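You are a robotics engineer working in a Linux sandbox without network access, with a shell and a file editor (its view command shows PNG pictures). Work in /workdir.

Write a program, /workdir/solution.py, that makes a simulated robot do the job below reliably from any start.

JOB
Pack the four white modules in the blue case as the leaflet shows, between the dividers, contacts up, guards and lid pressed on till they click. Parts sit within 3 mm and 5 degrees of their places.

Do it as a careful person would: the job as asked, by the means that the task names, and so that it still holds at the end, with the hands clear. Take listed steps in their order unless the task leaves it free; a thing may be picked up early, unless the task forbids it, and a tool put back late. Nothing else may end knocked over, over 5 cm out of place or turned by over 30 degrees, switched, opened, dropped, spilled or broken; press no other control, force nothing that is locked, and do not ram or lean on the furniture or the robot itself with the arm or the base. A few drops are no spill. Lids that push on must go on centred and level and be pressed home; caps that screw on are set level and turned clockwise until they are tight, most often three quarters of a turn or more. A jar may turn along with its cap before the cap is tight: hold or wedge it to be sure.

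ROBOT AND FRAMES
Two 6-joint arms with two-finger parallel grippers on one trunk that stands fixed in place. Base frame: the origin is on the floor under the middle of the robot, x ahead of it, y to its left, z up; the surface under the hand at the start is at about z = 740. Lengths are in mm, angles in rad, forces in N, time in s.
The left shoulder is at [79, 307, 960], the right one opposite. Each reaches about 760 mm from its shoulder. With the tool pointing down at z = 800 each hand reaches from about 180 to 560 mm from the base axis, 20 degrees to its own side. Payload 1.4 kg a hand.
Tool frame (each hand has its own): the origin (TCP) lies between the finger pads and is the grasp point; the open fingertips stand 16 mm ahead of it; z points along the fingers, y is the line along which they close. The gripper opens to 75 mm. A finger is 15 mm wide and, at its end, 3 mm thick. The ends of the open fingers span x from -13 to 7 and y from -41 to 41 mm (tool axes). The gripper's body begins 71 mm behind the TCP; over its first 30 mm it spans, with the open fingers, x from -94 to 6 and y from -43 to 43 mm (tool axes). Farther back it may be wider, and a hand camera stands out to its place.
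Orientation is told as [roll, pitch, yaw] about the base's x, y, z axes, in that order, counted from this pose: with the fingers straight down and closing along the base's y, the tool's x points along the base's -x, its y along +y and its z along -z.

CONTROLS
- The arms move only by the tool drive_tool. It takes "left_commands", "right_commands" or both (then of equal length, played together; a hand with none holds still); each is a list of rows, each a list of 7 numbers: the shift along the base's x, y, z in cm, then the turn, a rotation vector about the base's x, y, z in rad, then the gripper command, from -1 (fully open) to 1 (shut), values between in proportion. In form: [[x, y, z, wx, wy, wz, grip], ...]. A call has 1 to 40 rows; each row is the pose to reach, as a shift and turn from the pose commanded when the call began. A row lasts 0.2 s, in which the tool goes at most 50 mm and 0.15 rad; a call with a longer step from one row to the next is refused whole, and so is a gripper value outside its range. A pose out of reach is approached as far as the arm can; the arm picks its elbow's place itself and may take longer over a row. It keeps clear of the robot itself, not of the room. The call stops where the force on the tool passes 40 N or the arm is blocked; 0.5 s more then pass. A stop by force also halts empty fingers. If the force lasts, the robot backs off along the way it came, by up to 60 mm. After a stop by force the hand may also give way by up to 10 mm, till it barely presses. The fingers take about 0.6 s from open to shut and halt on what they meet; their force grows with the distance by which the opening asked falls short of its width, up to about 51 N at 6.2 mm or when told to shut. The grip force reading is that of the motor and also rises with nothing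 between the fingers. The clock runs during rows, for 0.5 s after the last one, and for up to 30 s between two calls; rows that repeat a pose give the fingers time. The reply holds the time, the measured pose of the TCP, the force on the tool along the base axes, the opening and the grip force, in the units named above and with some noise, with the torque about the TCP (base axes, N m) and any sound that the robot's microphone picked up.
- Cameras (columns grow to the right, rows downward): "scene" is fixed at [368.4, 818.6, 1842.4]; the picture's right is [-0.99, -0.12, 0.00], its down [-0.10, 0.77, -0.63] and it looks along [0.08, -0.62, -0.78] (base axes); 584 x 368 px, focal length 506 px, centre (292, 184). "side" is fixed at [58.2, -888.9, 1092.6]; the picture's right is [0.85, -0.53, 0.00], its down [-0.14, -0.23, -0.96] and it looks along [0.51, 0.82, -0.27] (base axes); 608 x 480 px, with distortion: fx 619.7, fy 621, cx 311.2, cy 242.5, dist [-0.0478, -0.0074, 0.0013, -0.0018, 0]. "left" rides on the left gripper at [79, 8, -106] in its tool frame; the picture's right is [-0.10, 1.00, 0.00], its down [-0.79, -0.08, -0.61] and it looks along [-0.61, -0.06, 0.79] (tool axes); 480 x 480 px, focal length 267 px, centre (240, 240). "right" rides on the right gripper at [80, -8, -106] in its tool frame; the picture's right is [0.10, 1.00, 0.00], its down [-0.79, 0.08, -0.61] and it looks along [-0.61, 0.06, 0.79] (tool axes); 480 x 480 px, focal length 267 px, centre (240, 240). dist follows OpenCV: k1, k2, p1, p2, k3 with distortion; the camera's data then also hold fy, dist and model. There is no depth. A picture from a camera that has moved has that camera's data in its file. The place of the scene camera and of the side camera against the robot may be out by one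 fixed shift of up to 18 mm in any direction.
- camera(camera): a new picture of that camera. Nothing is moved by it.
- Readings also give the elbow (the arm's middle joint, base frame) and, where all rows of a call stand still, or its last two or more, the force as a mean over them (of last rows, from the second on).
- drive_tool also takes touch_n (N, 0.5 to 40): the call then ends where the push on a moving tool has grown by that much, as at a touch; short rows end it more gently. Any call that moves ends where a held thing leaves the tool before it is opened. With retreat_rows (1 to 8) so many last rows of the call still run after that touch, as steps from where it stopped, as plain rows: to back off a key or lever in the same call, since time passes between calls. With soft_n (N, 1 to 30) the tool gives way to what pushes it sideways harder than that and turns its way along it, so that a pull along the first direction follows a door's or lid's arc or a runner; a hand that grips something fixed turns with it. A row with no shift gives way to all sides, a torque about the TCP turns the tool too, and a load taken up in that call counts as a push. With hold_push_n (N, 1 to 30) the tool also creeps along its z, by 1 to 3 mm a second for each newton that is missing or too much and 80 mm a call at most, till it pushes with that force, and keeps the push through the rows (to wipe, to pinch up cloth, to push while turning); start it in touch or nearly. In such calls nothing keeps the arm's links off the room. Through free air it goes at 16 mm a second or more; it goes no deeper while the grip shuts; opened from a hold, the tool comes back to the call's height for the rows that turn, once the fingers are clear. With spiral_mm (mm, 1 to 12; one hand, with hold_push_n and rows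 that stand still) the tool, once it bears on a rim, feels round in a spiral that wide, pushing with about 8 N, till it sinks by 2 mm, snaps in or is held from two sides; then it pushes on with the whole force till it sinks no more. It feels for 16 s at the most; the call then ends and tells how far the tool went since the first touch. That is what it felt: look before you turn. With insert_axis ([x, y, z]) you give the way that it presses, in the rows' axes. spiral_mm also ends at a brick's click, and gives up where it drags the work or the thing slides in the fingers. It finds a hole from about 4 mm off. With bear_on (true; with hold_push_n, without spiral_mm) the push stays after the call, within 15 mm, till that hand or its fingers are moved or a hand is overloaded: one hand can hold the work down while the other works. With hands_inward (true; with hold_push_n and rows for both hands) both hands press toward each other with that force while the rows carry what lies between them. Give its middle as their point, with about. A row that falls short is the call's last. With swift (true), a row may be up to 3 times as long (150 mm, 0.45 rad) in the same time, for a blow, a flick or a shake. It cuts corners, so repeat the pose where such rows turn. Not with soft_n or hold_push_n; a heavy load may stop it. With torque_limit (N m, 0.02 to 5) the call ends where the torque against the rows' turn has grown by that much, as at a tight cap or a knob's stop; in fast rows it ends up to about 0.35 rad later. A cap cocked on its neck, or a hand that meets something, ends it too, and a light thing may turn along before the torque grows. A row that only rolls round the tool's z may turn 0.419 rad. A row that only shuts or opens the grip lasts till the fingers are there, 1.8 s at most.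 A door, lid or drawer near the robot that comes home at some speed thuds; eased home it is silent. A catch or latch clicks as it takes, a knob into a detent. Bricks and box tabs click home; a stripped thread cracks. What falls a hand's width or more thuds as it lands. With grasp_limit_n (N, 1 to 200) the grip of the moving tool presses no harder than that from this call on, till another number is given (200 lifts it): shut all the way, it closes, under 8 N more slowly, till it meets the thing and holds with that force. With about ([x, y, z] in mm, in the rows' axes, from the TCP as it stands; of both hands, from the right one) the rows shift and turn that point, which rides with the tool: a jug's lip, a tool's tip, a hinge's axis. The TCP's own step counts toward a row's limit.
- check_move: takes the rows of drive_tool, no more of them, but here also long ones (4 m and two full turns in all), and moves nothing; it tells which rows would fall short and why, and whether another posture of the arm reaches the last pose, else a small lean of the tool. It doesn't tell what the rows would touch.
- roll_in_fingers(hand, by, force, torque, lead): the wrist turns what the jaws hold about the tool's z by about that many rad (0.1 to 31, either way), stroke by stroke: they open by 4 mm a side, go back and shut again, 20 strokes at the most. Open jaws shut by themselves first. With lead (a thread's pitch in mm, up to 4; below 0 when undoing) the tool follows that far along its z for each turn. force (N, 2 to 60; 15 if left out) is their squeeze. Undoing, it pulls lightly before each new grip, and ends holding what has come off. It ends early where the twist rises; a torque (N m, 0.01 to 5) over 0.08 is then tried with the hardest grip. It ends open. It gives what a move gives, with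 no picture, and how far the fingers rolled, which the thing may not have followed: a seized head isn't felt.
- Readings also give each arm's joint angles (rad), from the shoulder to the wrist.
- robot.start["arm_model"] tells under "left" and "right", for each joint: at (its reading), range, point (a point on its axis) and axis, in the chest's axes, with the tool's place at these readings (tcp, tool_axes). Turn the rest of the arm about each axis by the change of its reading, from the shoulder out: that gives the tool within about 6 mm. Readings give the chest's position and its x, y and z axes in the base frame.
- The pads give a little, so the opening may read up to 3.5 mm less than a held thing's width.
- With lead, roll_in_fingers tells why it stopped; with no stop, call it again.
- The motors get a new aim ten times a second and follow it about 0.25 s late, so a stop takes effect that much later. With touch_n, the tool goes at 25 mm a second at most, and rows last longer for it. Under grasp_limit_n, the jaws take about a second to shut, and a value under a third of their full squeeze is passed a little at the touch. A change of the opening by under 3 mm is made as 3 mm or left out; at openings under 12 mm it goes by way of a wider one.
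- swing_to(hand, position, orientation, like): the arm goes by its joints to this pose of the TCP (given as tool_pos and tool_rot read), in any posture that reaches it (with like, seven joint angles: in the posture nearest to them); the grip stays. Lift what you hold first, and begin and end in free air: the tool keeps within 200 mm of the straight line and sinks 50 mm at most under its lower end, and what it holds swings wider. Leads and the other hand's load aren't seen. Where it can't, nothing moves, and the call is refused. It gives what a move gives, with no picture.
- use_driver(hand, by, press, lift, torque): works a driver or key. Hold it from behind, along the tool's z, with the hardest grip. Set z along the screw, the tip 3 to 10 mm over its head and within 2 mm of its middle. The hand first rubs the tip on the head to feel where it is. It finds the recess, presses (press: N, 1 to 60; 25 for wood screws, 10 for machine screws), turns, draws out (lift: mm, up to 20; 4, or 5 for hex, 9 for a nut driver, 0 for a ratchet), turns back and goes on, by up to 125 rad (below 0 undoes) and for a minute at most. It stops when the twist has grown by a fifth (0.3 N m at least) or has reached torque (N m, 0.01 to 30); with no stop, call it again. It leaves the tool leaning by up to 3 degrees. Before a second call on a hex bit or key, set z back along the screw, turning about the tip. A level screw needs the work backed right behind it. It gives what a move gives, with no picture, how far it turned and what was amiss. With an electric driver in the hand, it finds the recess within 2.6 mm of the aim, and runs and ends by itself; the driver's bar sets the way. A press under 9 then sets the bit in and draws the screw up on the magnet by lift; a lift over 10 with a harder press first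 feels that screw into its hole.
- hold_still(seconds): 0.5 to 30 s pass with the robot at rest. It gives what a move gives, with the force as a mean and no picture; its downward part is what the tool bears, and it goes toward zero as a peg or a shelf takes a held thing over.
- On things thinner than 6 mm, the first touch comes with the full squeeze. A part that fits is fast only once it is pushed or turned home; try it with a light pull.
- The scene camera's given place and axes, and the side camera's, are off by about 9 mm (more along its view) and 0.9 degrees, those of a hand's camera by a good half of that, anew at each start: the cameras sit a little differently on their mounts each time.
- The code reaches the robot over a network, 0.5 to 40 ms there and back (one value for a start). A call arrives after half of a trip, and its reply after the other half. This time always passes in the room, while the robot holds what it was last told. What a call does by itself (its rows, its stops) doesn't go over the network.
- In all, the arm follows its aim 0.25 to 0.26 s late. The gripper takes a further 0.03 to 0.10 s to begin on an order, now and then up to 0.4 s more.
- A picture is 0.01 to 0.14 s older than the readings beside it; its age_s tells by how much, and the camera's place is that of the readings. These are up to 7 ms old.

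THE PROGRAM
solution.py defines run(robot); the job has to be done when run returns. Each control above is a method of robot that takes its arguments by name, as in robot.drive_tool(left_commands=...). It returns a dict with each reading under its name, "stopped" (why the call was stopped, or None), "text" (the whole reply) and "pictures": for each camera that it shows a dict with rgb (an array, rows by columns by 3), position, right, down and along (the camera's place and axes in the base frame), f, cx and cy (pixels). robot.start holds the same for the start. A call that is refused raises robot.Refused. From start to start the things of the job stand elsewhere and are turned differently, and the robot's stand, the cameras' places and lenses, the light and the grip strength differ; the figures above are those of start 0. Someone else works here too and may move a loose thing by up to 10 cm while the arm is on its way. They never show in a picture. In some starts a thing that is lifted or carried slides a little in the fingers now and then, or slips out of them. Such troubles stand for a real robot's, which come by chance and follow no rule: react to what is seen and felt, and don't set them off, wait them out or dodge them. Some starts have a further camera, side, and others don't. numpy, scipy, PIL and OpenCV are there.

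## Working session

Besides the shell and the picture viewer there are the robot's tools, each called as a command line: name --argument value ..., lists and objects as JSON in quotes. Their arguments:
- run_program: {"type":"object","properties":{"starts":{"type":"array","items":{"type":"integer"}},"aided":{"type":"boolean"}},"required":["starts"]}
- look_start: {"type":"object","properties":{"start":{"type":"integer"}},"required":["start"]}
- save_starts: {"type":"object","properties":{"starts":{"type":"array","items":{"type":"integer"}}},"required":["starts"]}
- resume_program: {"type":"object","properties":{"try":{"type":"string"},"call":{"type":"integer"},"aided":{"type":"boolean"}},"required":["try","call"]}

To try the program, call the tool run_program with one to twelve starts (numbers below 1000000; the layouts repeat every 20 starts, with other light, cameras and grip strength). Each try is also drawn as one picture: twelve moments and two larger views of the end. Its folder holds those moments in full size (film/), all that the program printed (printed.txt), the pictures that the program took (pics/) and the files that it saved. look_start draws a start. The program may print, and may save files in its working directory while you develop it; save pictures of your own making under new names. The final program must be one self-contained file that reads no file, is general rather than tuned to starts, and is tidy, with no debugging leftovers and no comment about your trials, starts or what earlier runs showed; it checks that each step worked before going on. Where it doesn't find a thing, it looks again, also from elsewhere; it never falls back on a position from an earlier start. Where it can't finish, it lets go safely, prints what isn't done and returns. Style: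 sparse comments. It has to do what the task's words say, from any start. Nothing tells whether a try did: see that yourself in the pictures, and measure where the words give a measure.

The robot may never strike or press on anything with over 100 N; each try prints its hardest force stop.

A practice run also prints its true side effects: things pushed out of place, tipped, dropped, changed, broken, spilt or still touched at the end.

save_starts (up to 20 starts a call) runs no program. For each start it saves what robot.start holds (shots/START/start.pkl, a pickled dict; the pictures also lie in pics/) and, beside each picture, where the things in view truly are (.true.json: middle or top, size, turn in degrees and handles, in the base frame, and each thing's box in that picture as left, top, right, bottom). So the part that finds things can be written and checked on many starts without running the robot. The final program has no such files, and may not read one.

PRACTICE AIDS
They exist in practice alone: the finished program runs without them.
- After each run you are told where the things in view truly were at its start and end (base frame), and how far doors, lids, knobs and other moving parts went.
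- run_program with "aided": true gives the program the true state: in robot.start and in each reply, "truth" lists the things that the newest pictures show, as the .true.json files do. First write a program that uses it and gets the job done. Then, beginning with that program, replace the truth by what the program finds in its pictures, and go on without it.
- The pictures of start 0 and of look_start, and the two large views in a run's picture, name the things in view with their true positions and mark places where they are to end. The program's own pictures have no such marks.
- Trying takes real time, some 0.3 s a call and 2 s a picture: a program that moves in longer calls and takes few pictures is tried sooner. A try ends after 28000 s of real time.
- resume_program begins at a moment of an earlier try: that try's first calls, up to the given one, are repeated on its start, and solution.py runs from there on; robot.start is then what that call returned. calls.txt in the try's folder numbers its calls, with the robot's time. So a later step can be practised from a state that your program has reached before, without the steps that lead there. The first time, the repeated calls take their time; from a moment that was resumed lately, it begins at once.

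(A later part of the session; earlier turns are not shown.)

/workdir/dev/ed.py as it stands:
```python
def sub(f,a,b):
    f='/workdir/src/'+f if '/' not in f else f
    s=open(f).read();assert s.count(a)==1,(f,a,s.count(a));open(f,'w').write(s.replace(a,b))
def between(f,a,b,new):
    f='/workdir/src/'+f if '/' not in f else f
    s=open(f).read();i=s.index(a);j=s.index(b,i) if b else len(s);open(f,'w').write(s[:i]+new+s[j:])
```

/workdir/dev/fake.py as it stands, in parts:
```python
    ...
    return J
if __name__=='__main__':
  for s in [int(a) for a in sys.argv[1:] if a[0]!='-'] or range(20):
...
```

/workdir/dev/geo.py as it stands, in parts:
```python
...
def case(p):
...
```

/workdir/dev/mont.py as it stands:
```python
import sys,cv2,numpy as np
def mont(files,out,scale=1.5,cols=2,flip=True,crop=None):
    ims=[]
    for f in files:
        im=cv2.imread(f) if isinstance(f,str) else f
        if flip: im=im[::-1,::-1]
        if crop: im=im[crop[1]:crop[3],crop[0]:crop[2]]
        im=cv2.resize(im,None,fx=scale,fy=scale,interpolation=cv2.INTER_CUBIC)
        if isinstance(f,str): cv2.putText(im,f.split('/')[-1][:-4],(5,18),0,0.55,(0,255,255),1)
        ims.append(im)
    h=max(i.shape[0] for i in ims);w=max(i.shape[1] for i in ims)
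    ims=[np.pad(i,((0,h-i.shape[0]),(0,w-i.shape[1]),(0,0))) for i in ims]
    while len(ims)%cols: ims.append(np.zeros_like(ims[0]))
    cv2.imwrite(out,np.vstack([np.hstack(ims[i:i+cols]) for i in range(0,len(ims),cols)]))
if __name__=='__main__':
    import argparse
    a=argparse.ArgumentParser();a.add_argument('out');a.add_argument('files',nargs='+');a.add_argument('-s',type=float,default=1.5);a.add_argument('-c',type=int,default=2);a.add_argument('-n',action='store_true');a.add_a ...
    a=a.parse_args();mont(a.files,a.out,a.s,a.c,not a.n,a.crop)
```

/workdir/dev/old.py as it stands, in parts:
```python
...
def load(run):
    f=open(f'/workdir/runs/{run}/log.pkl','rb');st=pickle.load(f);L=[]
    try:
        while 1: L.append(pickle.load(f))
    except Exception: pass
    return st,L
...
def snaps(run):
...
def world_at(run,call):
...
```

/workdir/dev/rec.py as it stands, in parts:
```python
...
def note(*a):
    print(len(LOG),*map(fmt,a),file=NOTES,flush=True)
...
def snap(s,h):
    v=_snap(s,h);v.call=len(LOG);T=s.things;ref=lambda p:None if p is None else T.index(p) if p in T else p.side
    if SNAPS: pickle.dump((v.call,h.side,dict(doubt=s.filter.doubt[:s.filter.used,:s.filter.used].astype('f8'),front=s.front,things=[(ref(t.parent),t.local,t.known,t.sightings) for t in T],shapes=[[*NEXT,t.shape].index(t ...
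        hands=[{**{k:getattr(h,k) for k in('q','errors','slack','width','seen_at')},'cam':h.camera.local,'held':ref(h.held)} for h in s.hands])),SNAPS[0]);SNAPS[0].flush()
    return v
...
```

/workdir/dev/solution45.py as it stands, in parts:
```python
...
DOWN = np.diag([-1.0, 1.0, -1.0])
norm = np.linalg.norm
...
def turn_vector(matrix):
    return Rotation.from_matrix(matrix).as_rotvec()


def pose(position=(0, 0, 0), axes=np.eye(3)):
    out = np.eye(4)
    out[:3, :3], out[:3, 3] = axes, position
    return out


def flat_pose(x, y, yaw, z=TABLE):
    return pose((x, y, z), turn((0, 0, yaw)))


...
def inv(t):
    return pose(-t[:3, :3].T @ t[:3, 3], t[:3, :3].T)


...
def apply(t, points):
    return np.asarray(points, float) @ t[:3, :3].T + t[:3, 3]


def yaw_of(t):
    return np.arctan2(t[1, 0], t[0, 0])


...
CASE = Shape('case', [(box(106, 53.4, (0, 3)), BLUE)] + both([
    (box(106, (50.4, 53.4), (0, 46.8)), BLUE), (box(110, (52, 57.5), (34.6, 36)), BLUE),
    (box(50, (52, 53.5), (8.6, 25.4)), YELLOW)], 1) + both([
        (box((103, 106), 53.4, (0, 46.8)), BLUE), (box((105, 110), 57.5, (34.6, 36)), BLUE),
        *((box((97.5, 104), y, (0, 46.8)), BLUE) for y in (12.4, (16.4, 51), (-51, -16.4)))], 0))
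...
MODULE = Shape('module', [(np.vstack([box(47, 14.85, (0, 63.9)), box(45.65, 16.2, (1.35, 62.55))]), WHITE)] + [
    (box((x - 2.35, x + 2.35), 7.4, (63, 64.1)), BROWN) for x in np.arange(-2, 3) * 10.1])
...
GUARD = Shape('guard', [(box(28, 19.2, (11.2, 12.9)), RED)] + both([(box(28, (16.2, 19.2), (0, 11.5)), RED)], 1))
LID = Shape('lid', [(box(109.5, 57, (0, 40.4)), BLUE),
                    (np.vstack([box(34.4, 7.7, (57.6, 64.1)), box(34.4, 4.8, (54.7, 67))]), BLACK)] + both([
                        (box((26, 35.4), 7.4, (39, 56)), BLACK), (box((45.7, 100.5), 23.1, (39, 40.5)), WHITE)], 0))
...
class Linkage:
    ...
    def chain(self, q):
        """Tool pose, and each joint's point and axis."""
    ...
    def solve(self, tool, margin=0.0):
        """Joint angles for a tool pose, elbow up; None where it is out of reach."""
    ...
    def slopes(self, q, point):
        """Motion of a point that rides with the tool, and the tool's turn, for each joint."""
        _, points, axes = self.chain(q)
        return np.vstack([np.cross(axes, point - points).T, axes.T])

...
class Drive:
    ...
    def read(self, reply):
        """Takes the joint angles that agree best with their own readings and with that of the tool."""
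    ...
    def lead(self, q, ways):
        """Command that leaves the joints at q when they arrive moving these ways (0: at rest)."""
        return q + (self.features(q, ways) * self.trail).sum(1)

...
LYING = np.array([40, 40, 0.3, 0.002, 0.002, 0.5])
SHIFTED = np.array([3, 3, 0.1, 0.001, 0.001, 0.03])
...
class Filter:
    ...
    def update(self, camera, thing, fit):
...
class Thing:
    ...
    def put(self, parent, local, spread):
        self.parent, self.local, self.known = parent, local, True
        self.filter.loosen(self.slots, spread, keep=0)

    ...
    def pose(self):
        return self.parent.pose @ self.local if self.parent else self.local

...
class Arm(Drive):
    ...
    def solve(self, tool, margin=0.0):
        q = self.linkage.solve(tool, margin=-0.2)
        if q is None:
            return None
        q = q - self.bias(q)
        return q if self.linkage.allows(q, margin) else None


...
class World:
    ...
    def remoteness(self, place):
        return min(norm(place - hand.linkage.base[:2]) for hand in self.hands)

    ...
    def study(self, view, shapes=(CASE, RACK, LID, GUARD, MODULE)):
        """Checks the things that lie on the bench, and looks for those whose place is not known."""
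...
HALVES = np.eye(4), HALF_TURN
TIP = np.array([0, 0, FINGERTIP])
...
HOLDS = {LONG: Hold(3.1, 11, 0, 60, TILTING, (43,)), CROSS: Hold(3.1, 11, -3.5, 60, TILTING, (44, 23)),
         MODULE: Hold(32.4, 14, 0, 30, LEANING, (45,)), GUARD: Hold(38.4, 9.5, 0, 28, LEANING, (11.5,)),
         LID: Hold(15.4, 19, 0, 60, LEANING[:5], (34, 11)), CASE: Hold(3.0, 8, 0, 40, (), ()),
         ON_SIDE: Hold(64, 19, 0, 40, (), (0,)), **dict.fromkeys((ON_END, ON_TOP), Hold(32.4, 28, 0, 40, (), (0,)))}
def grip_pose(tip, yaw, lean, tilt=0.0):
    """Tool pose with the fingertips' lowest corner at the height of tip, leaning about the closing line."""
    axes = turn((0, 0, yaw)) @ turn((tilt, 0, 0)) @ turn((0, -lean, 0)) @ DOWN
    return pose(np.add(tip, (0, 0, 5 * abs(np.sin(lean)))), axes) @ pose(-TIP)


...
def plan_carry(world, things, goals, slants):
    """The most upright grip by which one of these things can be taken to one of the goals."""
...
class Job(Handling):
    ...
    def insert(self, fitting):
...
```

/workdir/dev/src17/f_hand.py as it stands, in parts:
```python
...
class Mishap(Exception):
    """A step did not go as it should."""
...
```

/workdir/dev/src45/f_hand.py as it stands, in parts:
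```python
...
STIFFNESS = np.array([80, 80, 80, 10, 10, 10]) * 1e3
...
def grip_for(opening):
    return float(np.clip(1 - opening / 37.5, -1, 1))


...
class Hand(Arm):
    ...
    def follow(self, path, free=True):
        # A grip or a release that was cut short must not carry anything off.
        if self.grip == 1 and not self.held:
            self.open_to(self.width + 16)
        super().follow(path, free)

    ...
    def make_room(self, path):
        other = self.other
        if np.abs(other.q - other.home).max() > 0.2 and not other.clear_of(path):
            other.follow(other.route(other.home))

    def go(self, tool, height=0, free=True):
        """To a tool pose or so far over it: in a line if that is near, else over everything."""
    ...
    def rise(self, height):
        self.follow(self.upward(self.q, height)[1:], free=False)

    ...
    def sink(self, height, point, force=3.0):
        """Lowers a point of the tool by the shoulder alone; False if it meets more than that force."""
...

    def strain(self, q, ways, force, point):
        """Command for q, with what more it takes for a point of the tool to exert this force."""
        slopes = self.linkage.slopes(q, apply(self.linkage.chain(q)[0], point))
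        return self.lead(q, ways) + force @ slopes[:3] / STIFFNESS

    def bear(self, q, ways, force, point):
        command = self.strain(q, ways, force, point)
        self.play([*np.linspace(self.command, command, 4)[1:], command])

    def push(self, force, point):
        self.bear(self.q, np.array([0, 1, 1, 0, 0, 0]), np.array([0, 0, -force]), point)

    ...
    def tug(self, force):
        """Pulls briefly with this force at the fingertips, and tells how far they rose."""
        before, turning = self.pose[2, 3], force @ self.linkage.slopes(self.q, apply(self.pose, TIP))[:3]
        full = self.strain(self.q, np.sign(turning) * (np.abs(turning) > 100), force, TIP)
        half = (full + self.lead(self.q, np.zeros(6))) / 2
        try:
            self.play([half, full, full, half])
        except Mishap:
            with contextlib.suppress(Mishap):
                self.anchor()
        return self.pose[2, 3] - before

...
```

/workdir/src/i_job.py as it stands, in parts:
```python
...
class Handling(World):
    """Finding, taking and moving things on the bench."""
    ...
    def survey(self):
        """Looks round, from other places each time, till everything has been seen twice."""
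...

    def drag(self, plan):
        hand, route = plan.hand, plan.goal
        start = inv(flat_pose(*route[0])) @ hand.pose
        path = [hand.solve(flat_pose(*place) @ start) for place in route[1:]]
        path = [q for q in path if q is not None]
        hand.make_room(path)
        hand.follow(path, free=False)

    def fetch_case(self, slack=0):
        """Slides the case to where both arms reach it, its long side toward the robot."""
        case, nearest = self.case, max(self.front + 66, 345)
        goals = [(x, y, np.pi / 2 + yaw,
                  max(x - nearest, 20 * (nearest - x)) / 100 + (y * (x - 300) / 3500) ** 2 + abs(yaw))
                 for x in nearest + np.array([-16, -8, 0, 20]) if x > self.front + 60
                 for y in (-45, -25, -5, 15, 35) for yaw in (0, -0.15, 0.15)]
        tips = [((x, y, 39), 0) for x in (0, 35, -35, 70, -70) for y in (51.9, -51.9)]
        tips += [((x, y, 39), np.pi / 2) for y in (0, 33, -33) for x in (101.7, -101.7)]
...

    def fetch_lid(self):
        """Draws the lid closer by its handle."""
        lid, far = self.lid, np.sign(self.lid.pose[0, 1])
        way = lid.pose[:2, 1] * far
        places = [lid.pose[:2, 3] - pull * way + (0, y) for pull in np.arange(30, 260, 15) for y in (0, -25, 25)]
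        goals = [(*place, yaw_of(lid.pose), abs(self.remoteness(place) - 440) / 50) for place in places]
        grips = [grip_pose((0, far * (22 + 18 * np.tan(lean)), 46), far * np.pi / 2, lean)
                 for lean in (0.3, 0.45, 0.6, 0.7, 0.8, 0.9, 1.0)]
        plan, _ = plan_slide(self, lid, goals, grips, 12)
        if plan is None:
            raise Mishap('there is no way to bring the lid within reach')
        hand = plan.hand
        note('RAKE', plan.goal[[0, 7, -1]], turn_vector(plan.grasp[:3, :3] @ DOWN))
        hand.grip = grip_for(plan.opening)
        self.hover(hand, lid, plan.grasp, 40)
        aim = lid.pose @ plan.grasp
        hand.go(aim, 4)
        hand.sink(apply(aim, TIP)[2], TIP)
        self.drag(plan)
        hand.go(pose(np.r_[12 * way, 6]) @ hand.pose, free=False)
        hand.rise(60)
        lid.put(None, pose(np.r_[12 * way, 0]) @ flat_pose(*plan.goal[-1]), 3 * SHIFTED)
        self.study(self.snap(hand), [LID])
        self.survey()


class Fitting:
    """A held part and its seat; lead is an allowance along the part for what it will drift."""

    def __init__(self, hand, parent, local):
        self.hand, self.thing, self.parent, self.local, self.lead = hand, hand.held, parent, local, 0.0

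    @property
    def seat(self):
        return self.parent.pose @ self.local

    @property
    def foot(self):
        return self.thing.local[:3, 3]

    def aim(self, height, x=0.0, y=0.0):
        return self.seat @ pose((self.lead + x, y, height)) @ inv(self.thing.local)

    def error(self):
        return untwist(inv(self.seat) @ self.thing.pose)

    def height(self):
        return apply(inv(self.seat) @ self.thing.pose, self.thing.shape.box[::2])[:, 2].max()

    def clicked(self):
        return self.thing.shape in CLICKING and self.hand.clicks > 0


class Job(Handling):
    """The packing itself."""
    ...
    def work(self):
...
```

```bash
cd /workdir && cp solution.py dev/solution45.py && cp -r src dev/src45 && for s in $(seq 256 267); do echo "$s: swing_to at: $(awk '$NF=="swing_to"{printf "%s ",$1}' runs/045_start$s/calls.txt)"; done
cat > dev/err.py <<'E'
import numpy as np
def report(D):
    aim=np.array([(0,14.4)]*2+[(0,0)]+[(49.5,33.2)]*8+[(0,0)]);M=[]
    for s,d in D.items():
        d=np.array(d,float);z=((d[1:,0]-d[0,0])+1j*(d[1:,1]-d[0,1]))*np.exp(-1j*np.radians(d[0,2]));A=aim[:len(z)]
        e=np.hypot(abs(z.real)-A[:,0],abs(z.imag)-A[:,1]);a=abs((d[1:,2]-d[0,2]+45)%90-45);M.append(d[4:8,:2].mean(0)-d[0,:2])
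        print(s,'worst mm %.1f'%e.max(),'deg',a.max(),'module shift',M[-1])
    print('mean',np.mean(M,0))
E
python3 - <<'E'
import sys;sys.path.insert(0,'/workdir/dev');from err import report
report({256:[(395,-3,-88),(409,-3,92),(381,-4,92),(395,-4,-179),(428,-52,92),(363,-53,92),(426,46,92),(360,46,-88),(363,-53,-88),(426,46,-88),(360,46,-88),(428,-52,-89),(395,-3,-88)],
257:[(351,-23,-90),(365,-23,90),(336,-23,90),(350,-23,0),(316,-71,90),(318,27,90),(382,27,90),(382,-72,90),(318,27,-91),(316,-71,-90),(382,27,-90),(382,-72,90),(351,-23,-90)],
258:[(378,-37,-90),(392,-37,90),(364,-38,90),(378,-38,-180),(345,-88,90),(411,12,90),(345,12,90),(410,-87,90),(345,-88,90),(345,12,-90),(411,12,-90),(410,-87,90),(378,-37,-90)],
259:[(371,-4,-89),(357,-4,91),(385,-4,91),(371,-4,-179),(338,-54,91),(402,46,91),(405,-53,91),(337,44,91),(405,-53,-89),(338,-54,-89),(402,46,-90),(337,44,-90)],
260:[(384,2,-88),(369,2,92),(398,3,92),(384,2,-178),(414,53,92),(352,-48,91),(349,51,91),(417,-48,91),(349,51,-89),(414,53,91),(417,-48,-89),(352,-48,-88),(384,2,-89)],
261:[(378,-13,-93),(392,-14,87),(363,-12,87),(378,-13,177),(412,33,87),(346,37,87),(341,-61,87),(407,-65,87),(341,-61,-93),(412,33,87),(407,-65,-93),(346,37,-93),(378,-13,-93)],
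262:[(383,-7,-90),(396,-8,90),(367,-7,90),(382,-8,179),(414,40,90),(414,-58,90),(348,-56,-90),(348,42,90),(414,-58,-91),(348,42,-90),(348,-56,-90),(414,40,-90),(383,-7,-90)],
263:[(352,-14,88),(337,-14,88),(366,-15,88),(352,-15,-2),(320,36,89),(385,34,88),(382,-65,88),(317,-62,88),(317,-62,88),(382,-65,-92),(385,34,88),(320,36,-92),(352,-14,-92)],
264:[(383,-10,-89),(368,-11,91),(397,-11,91),(382,-11,-180),(417,-61,91),(413,38,91),(349,38,91),(350,-62,91),(413,38,-89),(350,-62,-89),(349,38,-89),(417,-61,-89),(383,-10,-89)],
265:[(383,-46,90),(397,-47,90),(368,-47,-90),(383,-47,179),(416,3,90),(350,-97,90),(350,4,90),(415,-97,90),(350,4,90),(415,-97,-90),(416,3,-91),(350,-97,-90),(383,-46,-90)],
266:[(336,-24,98),(322,-27,-82),(350,-23,98),(336,-25,8),(362,29,98),(296,18,98),(310,-78,98),(374,-70,98),(295,18,98),(362,29,98),(374,-70,-83),(310,-78,-82),(336,-24,-82)],
267:[(369,-3,-80),(382,-1,100),(354,-5,100),(368,-4,9),(392,50,100),(327,40,100),(344,-59,100),(408,-47,99),(327,40,-80),(392,50,-80),(344,-59,-80),(408,-47,-80),(369,-3,-80)]})
E
tail -45 runs/045_start259/calls.txt | awk '{printf "%s:%s%s ",$1,$2,substr($4,1,1)}'; cat dev/lib.py dev/old.py
```

```text
256: swing_to at: 1 2 
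257: swing_to at: 1 2 
258: swing_to at: 1 2 
259: swing_to at: 1 2 
260: swing_to at: 1 2 422 423 
261: swing_to at: 1 2 
262: swing_to at: 1 2 379 380 
263: swing_to at: 1 2 
264: swing_to at: 1 2 377 378 
265: swing_to at: 1 2 44 45 
266: swing_to at: 1 2 
267: swing_to at: 1 2 
256 worst mm 2.0 deg 1.0 module shift [-0.75 -0.25]
257 worst mm 2.3 deg 1.0 module shift [-1.5   0.75]
258 worst mm 1.5 deg 0.0 module shift [-0.25 -0.75]
259 worst mm 1.3 deg 1.0 module shift [-0.5  -0.25]
260 worst mm 2.5 deg 1.0 module shift [-1.  0.]
261 worst mm 2.4 deg 0.0 module shift [-1.5 -1. ]
262 worst mm 3.3 deg 1.0 module shift [-2. -1.]
263 worst mm 1.9 deg 1.0 module shift [-1.   -0.25]
264 worst mm 3.1 deg 1.0 module shift [-0.75 -1.75]
265 worst mm 1.9 deg 1.0 module shift [-0.25 -0.75]
266 worst mm 2.7 deg 1.0 module shift [-0.5  -1.25]
267 worst mm 2.5 deg 1.0 module shift [-1.25 -1.  ]
mean [-0.9375 -0.625 ]
672:1024.6d 673:1025.7d 674:1025.7c 675:1025.7c 676:1029.3d 677:1030.7d 678:1032.0d 679:1033.3d 680:1034.6d 681:1035.9d 682:1037.2d 683:1038.6d 684:1039.7d 685:1040.6d 686:1042.3d 687:1042.3c 688:1042.3c 689:1052.6d 690:1052.6c 691:1056.1d 692:1056.1c 693:1060.8d 694:1060.8c 695:1065.9d 696:1065.9c 697:1072.3d 698:1075.6d 699:1077.2d 700:1078.5d 701:1080.0d 702:1081.4d 703:1082.9d 704:1084.0d 705:1085.3d 706:1086.7d 707:1088.2d 708:1089.3d 709:1090.7d 710:1092.0d 711:1093.3d 712:1094.4d 713:1095.9d 714:1097.0d 715:1098.2d 716:1099.3d import glob,pickle,sys,time,os
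sys.path.insert(0,'/workdir/dev')
for f in sorted(glob.glob('/workdir/src/*.py')): exec(compile(open(f).read(),f,'exec'))
np.set_printoptions(precision=1,suppress=True,linewidth=170)
from mont import mont
from layouts import layout
def draw(view,fits,scale=2):
    im=cv2.resize(view.rgb.astype(np.uint8)[:,:,::-1],None,fx=scale,fy=scale,interpolation=cv2.INTER_CUBIC)
    im=np.clip(255*(im/255.)**.75,0,255).astype(np.uint8)
    for f in fits:
        px=view.project(apply(f.pose,f.edges.points));off=f.edges.residuals(f.pose,f.found)[0]
        for p,w,o in zip(px,f.weight,off):
            col=(0,255,0) if w>0 and abs(o)<.5 else (0,255,255) if w>0 and abs(o)<1 else (255,0,255) if w>0 else (0,0,255)
            cv2.circle(im,tuple(np.round(((p+.5)*scale-.5)*8).astype(int)),6,col,-1,cv2.LINE_AA,3)
    return im[::-1,::-1].copy()
def label(fits): return ' '.join('%s%d/%d'%(f.shape.name[:2],f.hits,f.expected) for f in fits if f.expected)
def picture(view,fits,text,scale=1.1,crop=None):
    im=draw(view,fits,scale)
    if crop: im=im[int(crop[1]*scale):int(crop[3]*scale),int(crop[0]*scale):int(crop[2]*scale)].copy()
    cv2.putText(im,text,(5,18),0,.45,(0,255,255));return im
# snapshots of a run's own code at each picture; world_at() rebuilds them with the present code
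import copy
def own(run):
    src=open(f'/workdir/runs/{run}/solution.py').read();ns={};os.chdir('/workdir/view')
    exec(compile(src[:src.index('_run=run')].replace("del FITS[:-60]","del FITS[:-400]"),run,'exec'),ns);return ns
def load(run):
    f=open(f'/workdir/runs/{run}/log.pkl','rb');st=pickle.load(f);L=[]
    try:
        while 1: L.append(pickle.load(f))
    except Exception: pass
    return st,L
class End(BaseException): pass
class Play:
    Refused=KeyError
    def __init__(s,run,LOG,upto=10**9): s.start,s.L=load(run);s.upto=min(upto,len(s.L));s.LOG=LOG
    def __getattr__(s,name):
        def call(**k):
            if len(s.LOG)>=s.upto: raise End
            n,k0,e=s.L[len(s.LOG)]
            if n!=name or ('camera' in k and k!=k0) or set(k)!=set(k0): print('DIVERGED at',len(s.LOG),n,name);raise End
            s.LOG.append(name);e=dict(e)
            if 'pictures' in e: e['pictures']={c:{**p,'rgb':cv2.imdecode(p['rgb'],1)} for c,p in e['pictures'].items()}
            return e
        return call
def state_of(J):
    T=J.things;ref=lambda p:None if p is None else T.index(p) if p in T else p.side
    return copy.deepcopy(dict(doubt=J.filter.doubt,front=J.front,things=[(ref(t.parent),t.local,t.known,t.sightings) for t in T],
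        hands=[{**{k:getattr(h,k) for k in('q','errors','slack','width','seen_at')},'cam':h.camera.local,'held':ref(h.held)} for h in J.hands]))
def snaps(run):
    p=f'/workdir/runs/{run}/snaps.pkl'
    if os.path.exists(p.replace('snaps','states')):
        f=open(p.replace('snaps','states'),'rb');S={}
        try:
            while 1: c,side,s=pickle.load(f);d=np.zeros((STATES,STATES));n=len(s['doubt']);d[:n,:n]=s['doubt'];s['doubt']=d;S[c]=(side,s)
        except EOFError: return S
    if not os.path.exists(p):
        ns=own(run);S={};old=ns['World'].snap
        def snap(s,h):
            v=old(s,h);S[len(ns['LOG'])]=(h.side,state_of(s));return v
        ns['World'].snap=snap
        try: ns['Job'](Play(run,ns['LOG'])).work()
        except (End,Exception) as e: pass
        pickle.dump(S,open(p,'wb'))
    return pickle.load(open(p,'rb'))
_C={}
def world_at(run,call):
    if run not in _C: _C[run]=(*load(run),snaps(run))
    st,L,S=_C[run];call=max(c for c in S if c<=call);side,s=S[call];s=copy.deepcopy(s)
    class R: start=st
    J=Job(R);H={h.side:h for h in J.hands};ref=lambda r:None if r is None else H[r] if r in H else J.things[r]
    J.filter.doubt=s['doubt'];J.front=s['front']
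    for t,(p,l,k,n) in zip(J.things,s['things']): t.parent,t.local,t.known,t.sightings=ref(p),l,k,n
    for t,k in zip(J.things,s.get('shapes',[])): t.shape=[*NEXT,t.shape][k]
    for h,d in zip(J.hands,s['hands']):
        h.camera.local=d.pop('cam');h.held=ref(d.pop('held'));h.__dict__.update(d)
    p=L[call-1][2]['pictures'][side];view=View({**p,'rgb':cv2.imdecode(p['rgb'],1)},H[side].camera.pose);view.hand=H[side];view.call=call
    return J,view
```

View /workdir/runs/045_start259/film.png

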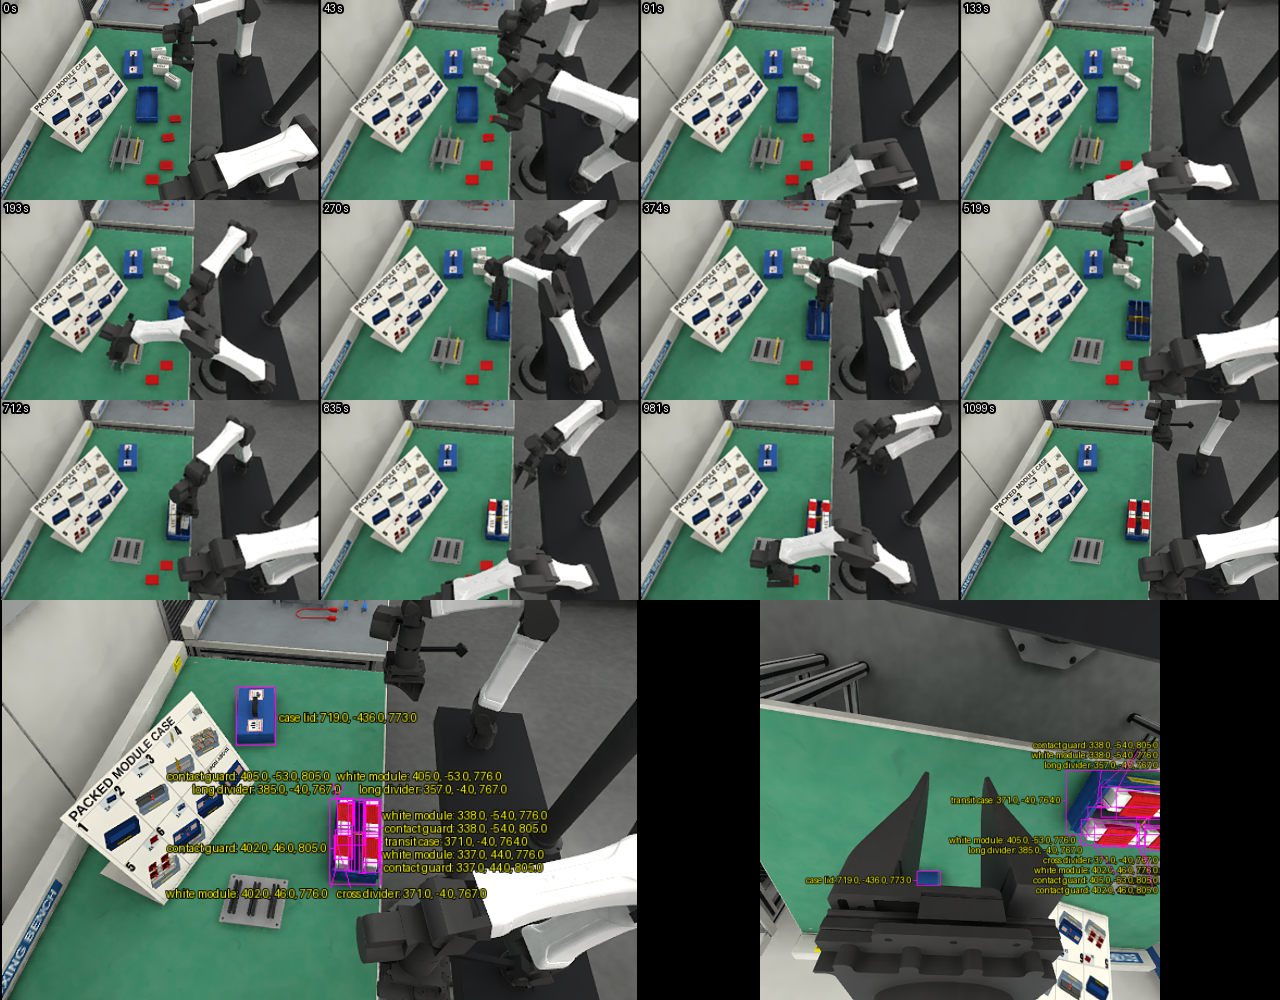

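```bash
cd /workdir && cat > dev/bias.py <<'E'
exec(open('/workdir/dev/lib.py').read());exec(open('/workdir/dev/old.py').read())
np.set_printoptions(precision=2)
G={}
for run in sys.argv[1:]:
    st,L=load(run);S=snaps(run);calls=sorted(S)
    for c,nxt in zip(calls,calls[1:]):
        e=L[c-1][2]
        if nxt!=c+1 and c-1 in S and 'truth' in e:
            J,_=world_at(run,nxt)
            T=e['truth']+L[c-2][2].get('truth',[]);case=[t for t in T if t['name']=='transit case']
            if not case or abs(case[0]['centre'][0]-365)>40: continue
            cc=np.array(case[0]['centre']);Jn=world_at(run,c)[0]
            for t in Jn.things[3:14]:
                p=apply(t.pose,t.shape.centre)-apply(Jn.case.pose,CASE.centre)
                if not t.known or norm(p[:2])>75: continue
                m=min([np.array(x['centre'])-cc for x in T if x['name'].split()[-1]==t.shape.name.split()[-1] and (x['name'][0]==t.shape.name[0] or t.shape in(MODULE,GUARD))]+[np.full(3,99.)],key=lambda m:norm(m-p))
                if norm(m-p)<6: G.setdefault((t.shape.name,'held '+t.parent.side if t.parent in Jn.hands else 'seated'),[]).append(p-m)
for k,v in sorted(G.items()): print(k,len(v),'est-truth',np.mean(v,0),'sd',np.std(v,0))
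E
timeout 500 python3 dev/bias.py 043_start241 043_start242 043_start235
```

```text
('cross divider', 'held left') 10 est-truth [0.22 0.1  0.83] sd [0.94 0.94 0.58]
('cross divider', 'held right') 13 est-truth [ 0.88 -0.13  0.76] sd [1.19 0.47 0.44]
('cross divider', 'seated') 104 est-truth [0.02 0.57 1.19] sd [0.37 0.67 0.22]
('guard', 'held left') 45 est-truth [-0.04  0.32  0.56] sd [1.   1.09 1.31]
('guard', 'seated') 41 est-truth [ 1.08  0.32 -0.68] sd [0.77 0.81 0.55]
('long divider', 'held left') 12 est-truth [ 0.35 -0.52  1.88] sd [0.57 0.94 1.42]
('long divider', 'held right') 11 est-truth [ 0.08 -0.17  1.1 ] sd [0.49 0.77 0.68]
('long divider', 'seated') 275 est-truth [-0.17  0.2   1.59] sd [0.52 0.7  0.26]
('module', 'held right') 39 est-truth [ 0.56 -0.4   0.33] sd [1.16 1.27 0.83]
('module', 'seated') 253 est-truth [ 0.64  0.35 -0.25] sd [1.   0.77 0.66]
```

```bash
cd /workdir && cat > dev/rake.py <<'E'
exec(open('/workdir/dev/lib.py').read())
class R: start=pickle.load(open('/workdir/shots/0/start.pkl','rb'))
class Got(Exception): pass
def hover(s,*a): raise Got(a)
Handling.hover=hover
def test(x,y,yaw):
    J=Job(R);J.front=280;J.ends=[-760,600];J.case.put(None,flat_pose(371,-4,np.pi/2),LYING);J.lid.put(None,flat_pose(x,y,np.radians(yaw)),LYING)
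    if plan_carry(J,[J.lid],[J.case.pose@pose((0,0,37))@h for h in HALVES],HOLDS[LID].slants): return '.'
    try: J.fetch_lid()
    except Got as g: return 'r'
    except Mishap: return 'X'
if __name__=='__main__':
  for yaw in (-118,-105,-90,-80,-70):
    print('yaw',yaw,'  x=600..800')
    for y in (-280,-360,-440,-520,-600,-680): print(y,' '.join(test(x,y,yaw) for x in range(600,801,20)))
E
timeout 550 python3 dev/rake.py; python3 - <<'E'
import pickle
s=pickle.load(open('/workdir/shots/0/start.pkl','rb'));print(s['arm_model']['right']['range'])
E
```

```text
yaw -118   x=600..800
[[-2.58309, 3.01942], [-1.53589, 2.05949], [0.0, 0.0], [0.03491, 3.05433], [-1.53589, 1.53589], [0.03491, 3.10669], [-2.05949, 2.05949]]Traceback (most recent call last):
  File "/workdir/dev/rake.py", line 15, in <module>
    for y in (-280,-360,-440,-520,-600,-680): print(y,' '.join(test(x,y,yaw) for x in range(600,801,20)))
                                                      ~~~~~~~~^^^^^^^^^^^^^^^^^^^^^^^^^^^^^^^^^^^^^^^^^^
  File "/workdir/dev/rake.py", line 15, in <genexpr>
    for y in (-280,-360,-440,-520,-600,-680): print(y,' '.join(test(x,y,yaw) for x in range(600,801,20)))
                                                               ~~~~^^^^^^^^^
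  File "/workdir/dev/rake.py", line 9, in test
    try: J.fetch_lid()
         ~~~~~~~~~~~^^
  File "/workdir/src/i_job.py", line 209, in fetch_lid
    note('RAKE', plan.goal[[0, 7, -1]], turn_vector(plan.grasp[:3, :3] @ DOWN))
    ^^^^
NameError: name 'note' is not defined. Did you mean: 'None'?
```

```bash
cd /workdir && sed -i 's/^class Got/note=lambda *a:None\nclass Got/' dev/rake.py && time timeout 550 python3 dev/rake.py
```

```text
yaw -118   x=600..800
-280 r r r r r r X X X X X
-360 r r r r r r r X X X X
-440 r r r r r r X X X X X
-520 r r r r r X X X X X X
-600 r r r r X X X X X X X
-680 r X X X X X X X X X X
yaw -105   x=600..800
-280 r r r r r r r X X X X
-360 r r r r r r r X X X X
-440 r r r r r r X X X X X
-520 r r r r r X X X X X X
-600 r r r X X X X X X X X
-680 r X X X X X X X X X X
yaw -90   x=600..800
-280 r r r r r r r X X X X
-360 r r r r r r r X X X X
-440 r r r r r r X X X X X
-520 r r r r r X X X X X X
-600 r r r X X X X X X X X
-680 X X X X X X X X X X X
yaw -80   x=600..800
-280 r r r r r r r X X X X
-360 r r r r r r r X X X X
-440 r r r r r r X X X X X
-520 r r r r X X X X X X X
-600 r r X X X X X X X X X
-680 X X X X X X X X X X X
yaw -70   x=600..800
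-280 r r r r r r r X X X X
-360 r r r r r r X X X X X
-440 r r r r r X X X X X X
-520 r r r r X X X X X X X
-600 r X X X X X X X X X X
-680 X X X X X X X X X X X
real	0m51.500s
user	0m46.004s
sys	0m3.803s
```

```bash
cd /workdir && cat > /tmp/e.py <<'E'
exec(open('dev/ed.py').read())
between('i_job.py','    def drag(self, plan):','    def fetch_case(','''    def drag(self, plan, press=0):
        hand, route = plan.hand, plan.goal
        start = inv(flat_pose(*route[0])) @ hand.pose
        path = [hand.solve(flat_pose(*place) @ start) for place in route[1:]]
        path = [q for q in path if q is not None]
        hand.make_room(path)
        hand.follow([q + hand.flex(q, np.array([0, 0, -press]), TIP) for q in path], free=False)

''')
between('i_job.py','    def fetch_lid(self):','class Fitting','''    def fetch_lid(self):
        """Draws the lid closer by its handle or, where that is out of reach, by pressing on its near edge."""
        lid, far = self.lid, np.sign(self.lid.pose[0, 1])
        way = lid.pose[:2, 1] * far
        places = [lid.pose[:2, 3] - pull * way + (0, y) for pull in np.arange(30, 260, 15) for y in (0, -25, 25)]
        goals = [(*place, yaw_of(lid.pose), abs(self.remoteness(place) - 440) / 50) for place in places]
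        for press in (0, 6):
            tips = [((0, -38 * far, 40) if press else (0, far * (22 + 18 * np.tan(lean)), 46), lean)
                    for lean in (0.3, 0.45, 0.6, 0.7, 0.8, 0.9, 1.0)]
            plan, _ = plan_slide(self, lid, goals, [grip_pose(tip, far * np.pi / 2, lean) for tip, lean in tips], 12)
            if plan:
                break
        else:
            raise Mishap('there is no way to bring the lid within reach')
        hand = plan.hand
        note('RAKE', press, plan.goal[[0, 7, -1]], turn_vector(plan.grasp[:3, :3] @ DOWN))
        hand.grip = grip_for(plan.opening)
        self.hover(hand, lid, plan.grasp, 40)
        aim = lid.pose @ plan.grasp
        hand.go(aim, 4)
        hand.sink(apply(aim, TIP)[2] - press, TIP)
        if press:
            hand.push(press, TIP)
        self.drag(plan, press)
        hand.go(pose(np.r_[12 * way, 6]) @ hand.pose, free=False)
        hand.rise(60)
        lid.put(None, pose(np.r_[12 * way, 0]) @ flat_pose(*plan.goal[-1]), 3 * SHIFTED)
        self.study(self.snap(hand), [LID])
        self.survey()


''')
between('f_hand.py','    def strain(self','    def bear(','''    def flex(self, q, force, point):
        """How far the joints give when a point of the tool exerts this force."""
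        return force @ self.linkage.slopes(q, apply(self.linkage.chain(q)[0], point))[:3] / STIFFNESS

''')
sub('f_hand.py','command = self.strain(q, ways, force, point)','command = self.lead(q, ways) + self.flex(q, force, point)')
sub('f_hand.py','''        before, turning = self.pose[2, 3], force @ self.linkage.slopes(self.q, apply(self.pose, TIP))[:3]
        full = self.strain(self.q, np.sign(turning) * (np.abs(turning) > 100), force, TIP)
''','''        before, turning = self.pose[2, 3], force @ self.linkage.slopes(self.q, apply(self.pose, TIP))[:3]
        full = self.lead(self.q, np.sign(turning) * (np.abs(turning) > 100)) + self.flex(self.q, force, TIP)
''')
E
python3 /tmp/e.py; grep -n "strain" src/*.py; sed -i 's/for yaw in (-118,-105,-90,-80,-70)/for yaw in (-118,-80)/' dev/rake.py; python3 dev/rake.py
cat > dev/tow.py <<'E'
AID=dict(on=False,k=1,slides=0)
_slide=plan_slide
def plan_slide(world,thing,goals,grips,width):
    if AID['on'] and thing is world.lid:
        AID['slides']+=1
        if AID['slides']==1: return None,[]
        if AID['slides']==2: grips=grips[int(AID['k'])+1:]
    return _slide(world,thing,goals,grips,width)
_aim=Fitting.aim
def aim(s,height,x=0.0,y=0.0):
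    k=AID['k'] if height==0 and s.thing.shape is MODULE else 1
    return _aim(s,height,k*x,k*y)
Fitting.aim=aim
def _run(robot):
    if 'truth' in robot.start: AID.update(on=True,k=(1,2,3)[int(abs(robot.start['left_tool_pos'][0])*10)%3]);print('k',AID['k'])
    Job(robot).work()
E
python3 dev/build.py rec.py,tow.py && python3 -c "import solution" && rm -f notes.txt
```

```text
yaw -118   x=600..800
-280 r r r r r r r r r r X
-360 r r r r r r r r r r X
-440 r r r r r r r r r r X
-520 r r r r r r r r r r X
-600 r r r r r r r r X X X
-680 r r r r r r X X X X X
yaw -80   x=600..800
-280 r r r r r r r r r r r
-360 r r r r r r r r r r r
-440 r r r r r r r r r r X
-520 r r r r r r r r X X X
-600 r r r r r r X X X X X
-680 r r X X X X X X X X X
```

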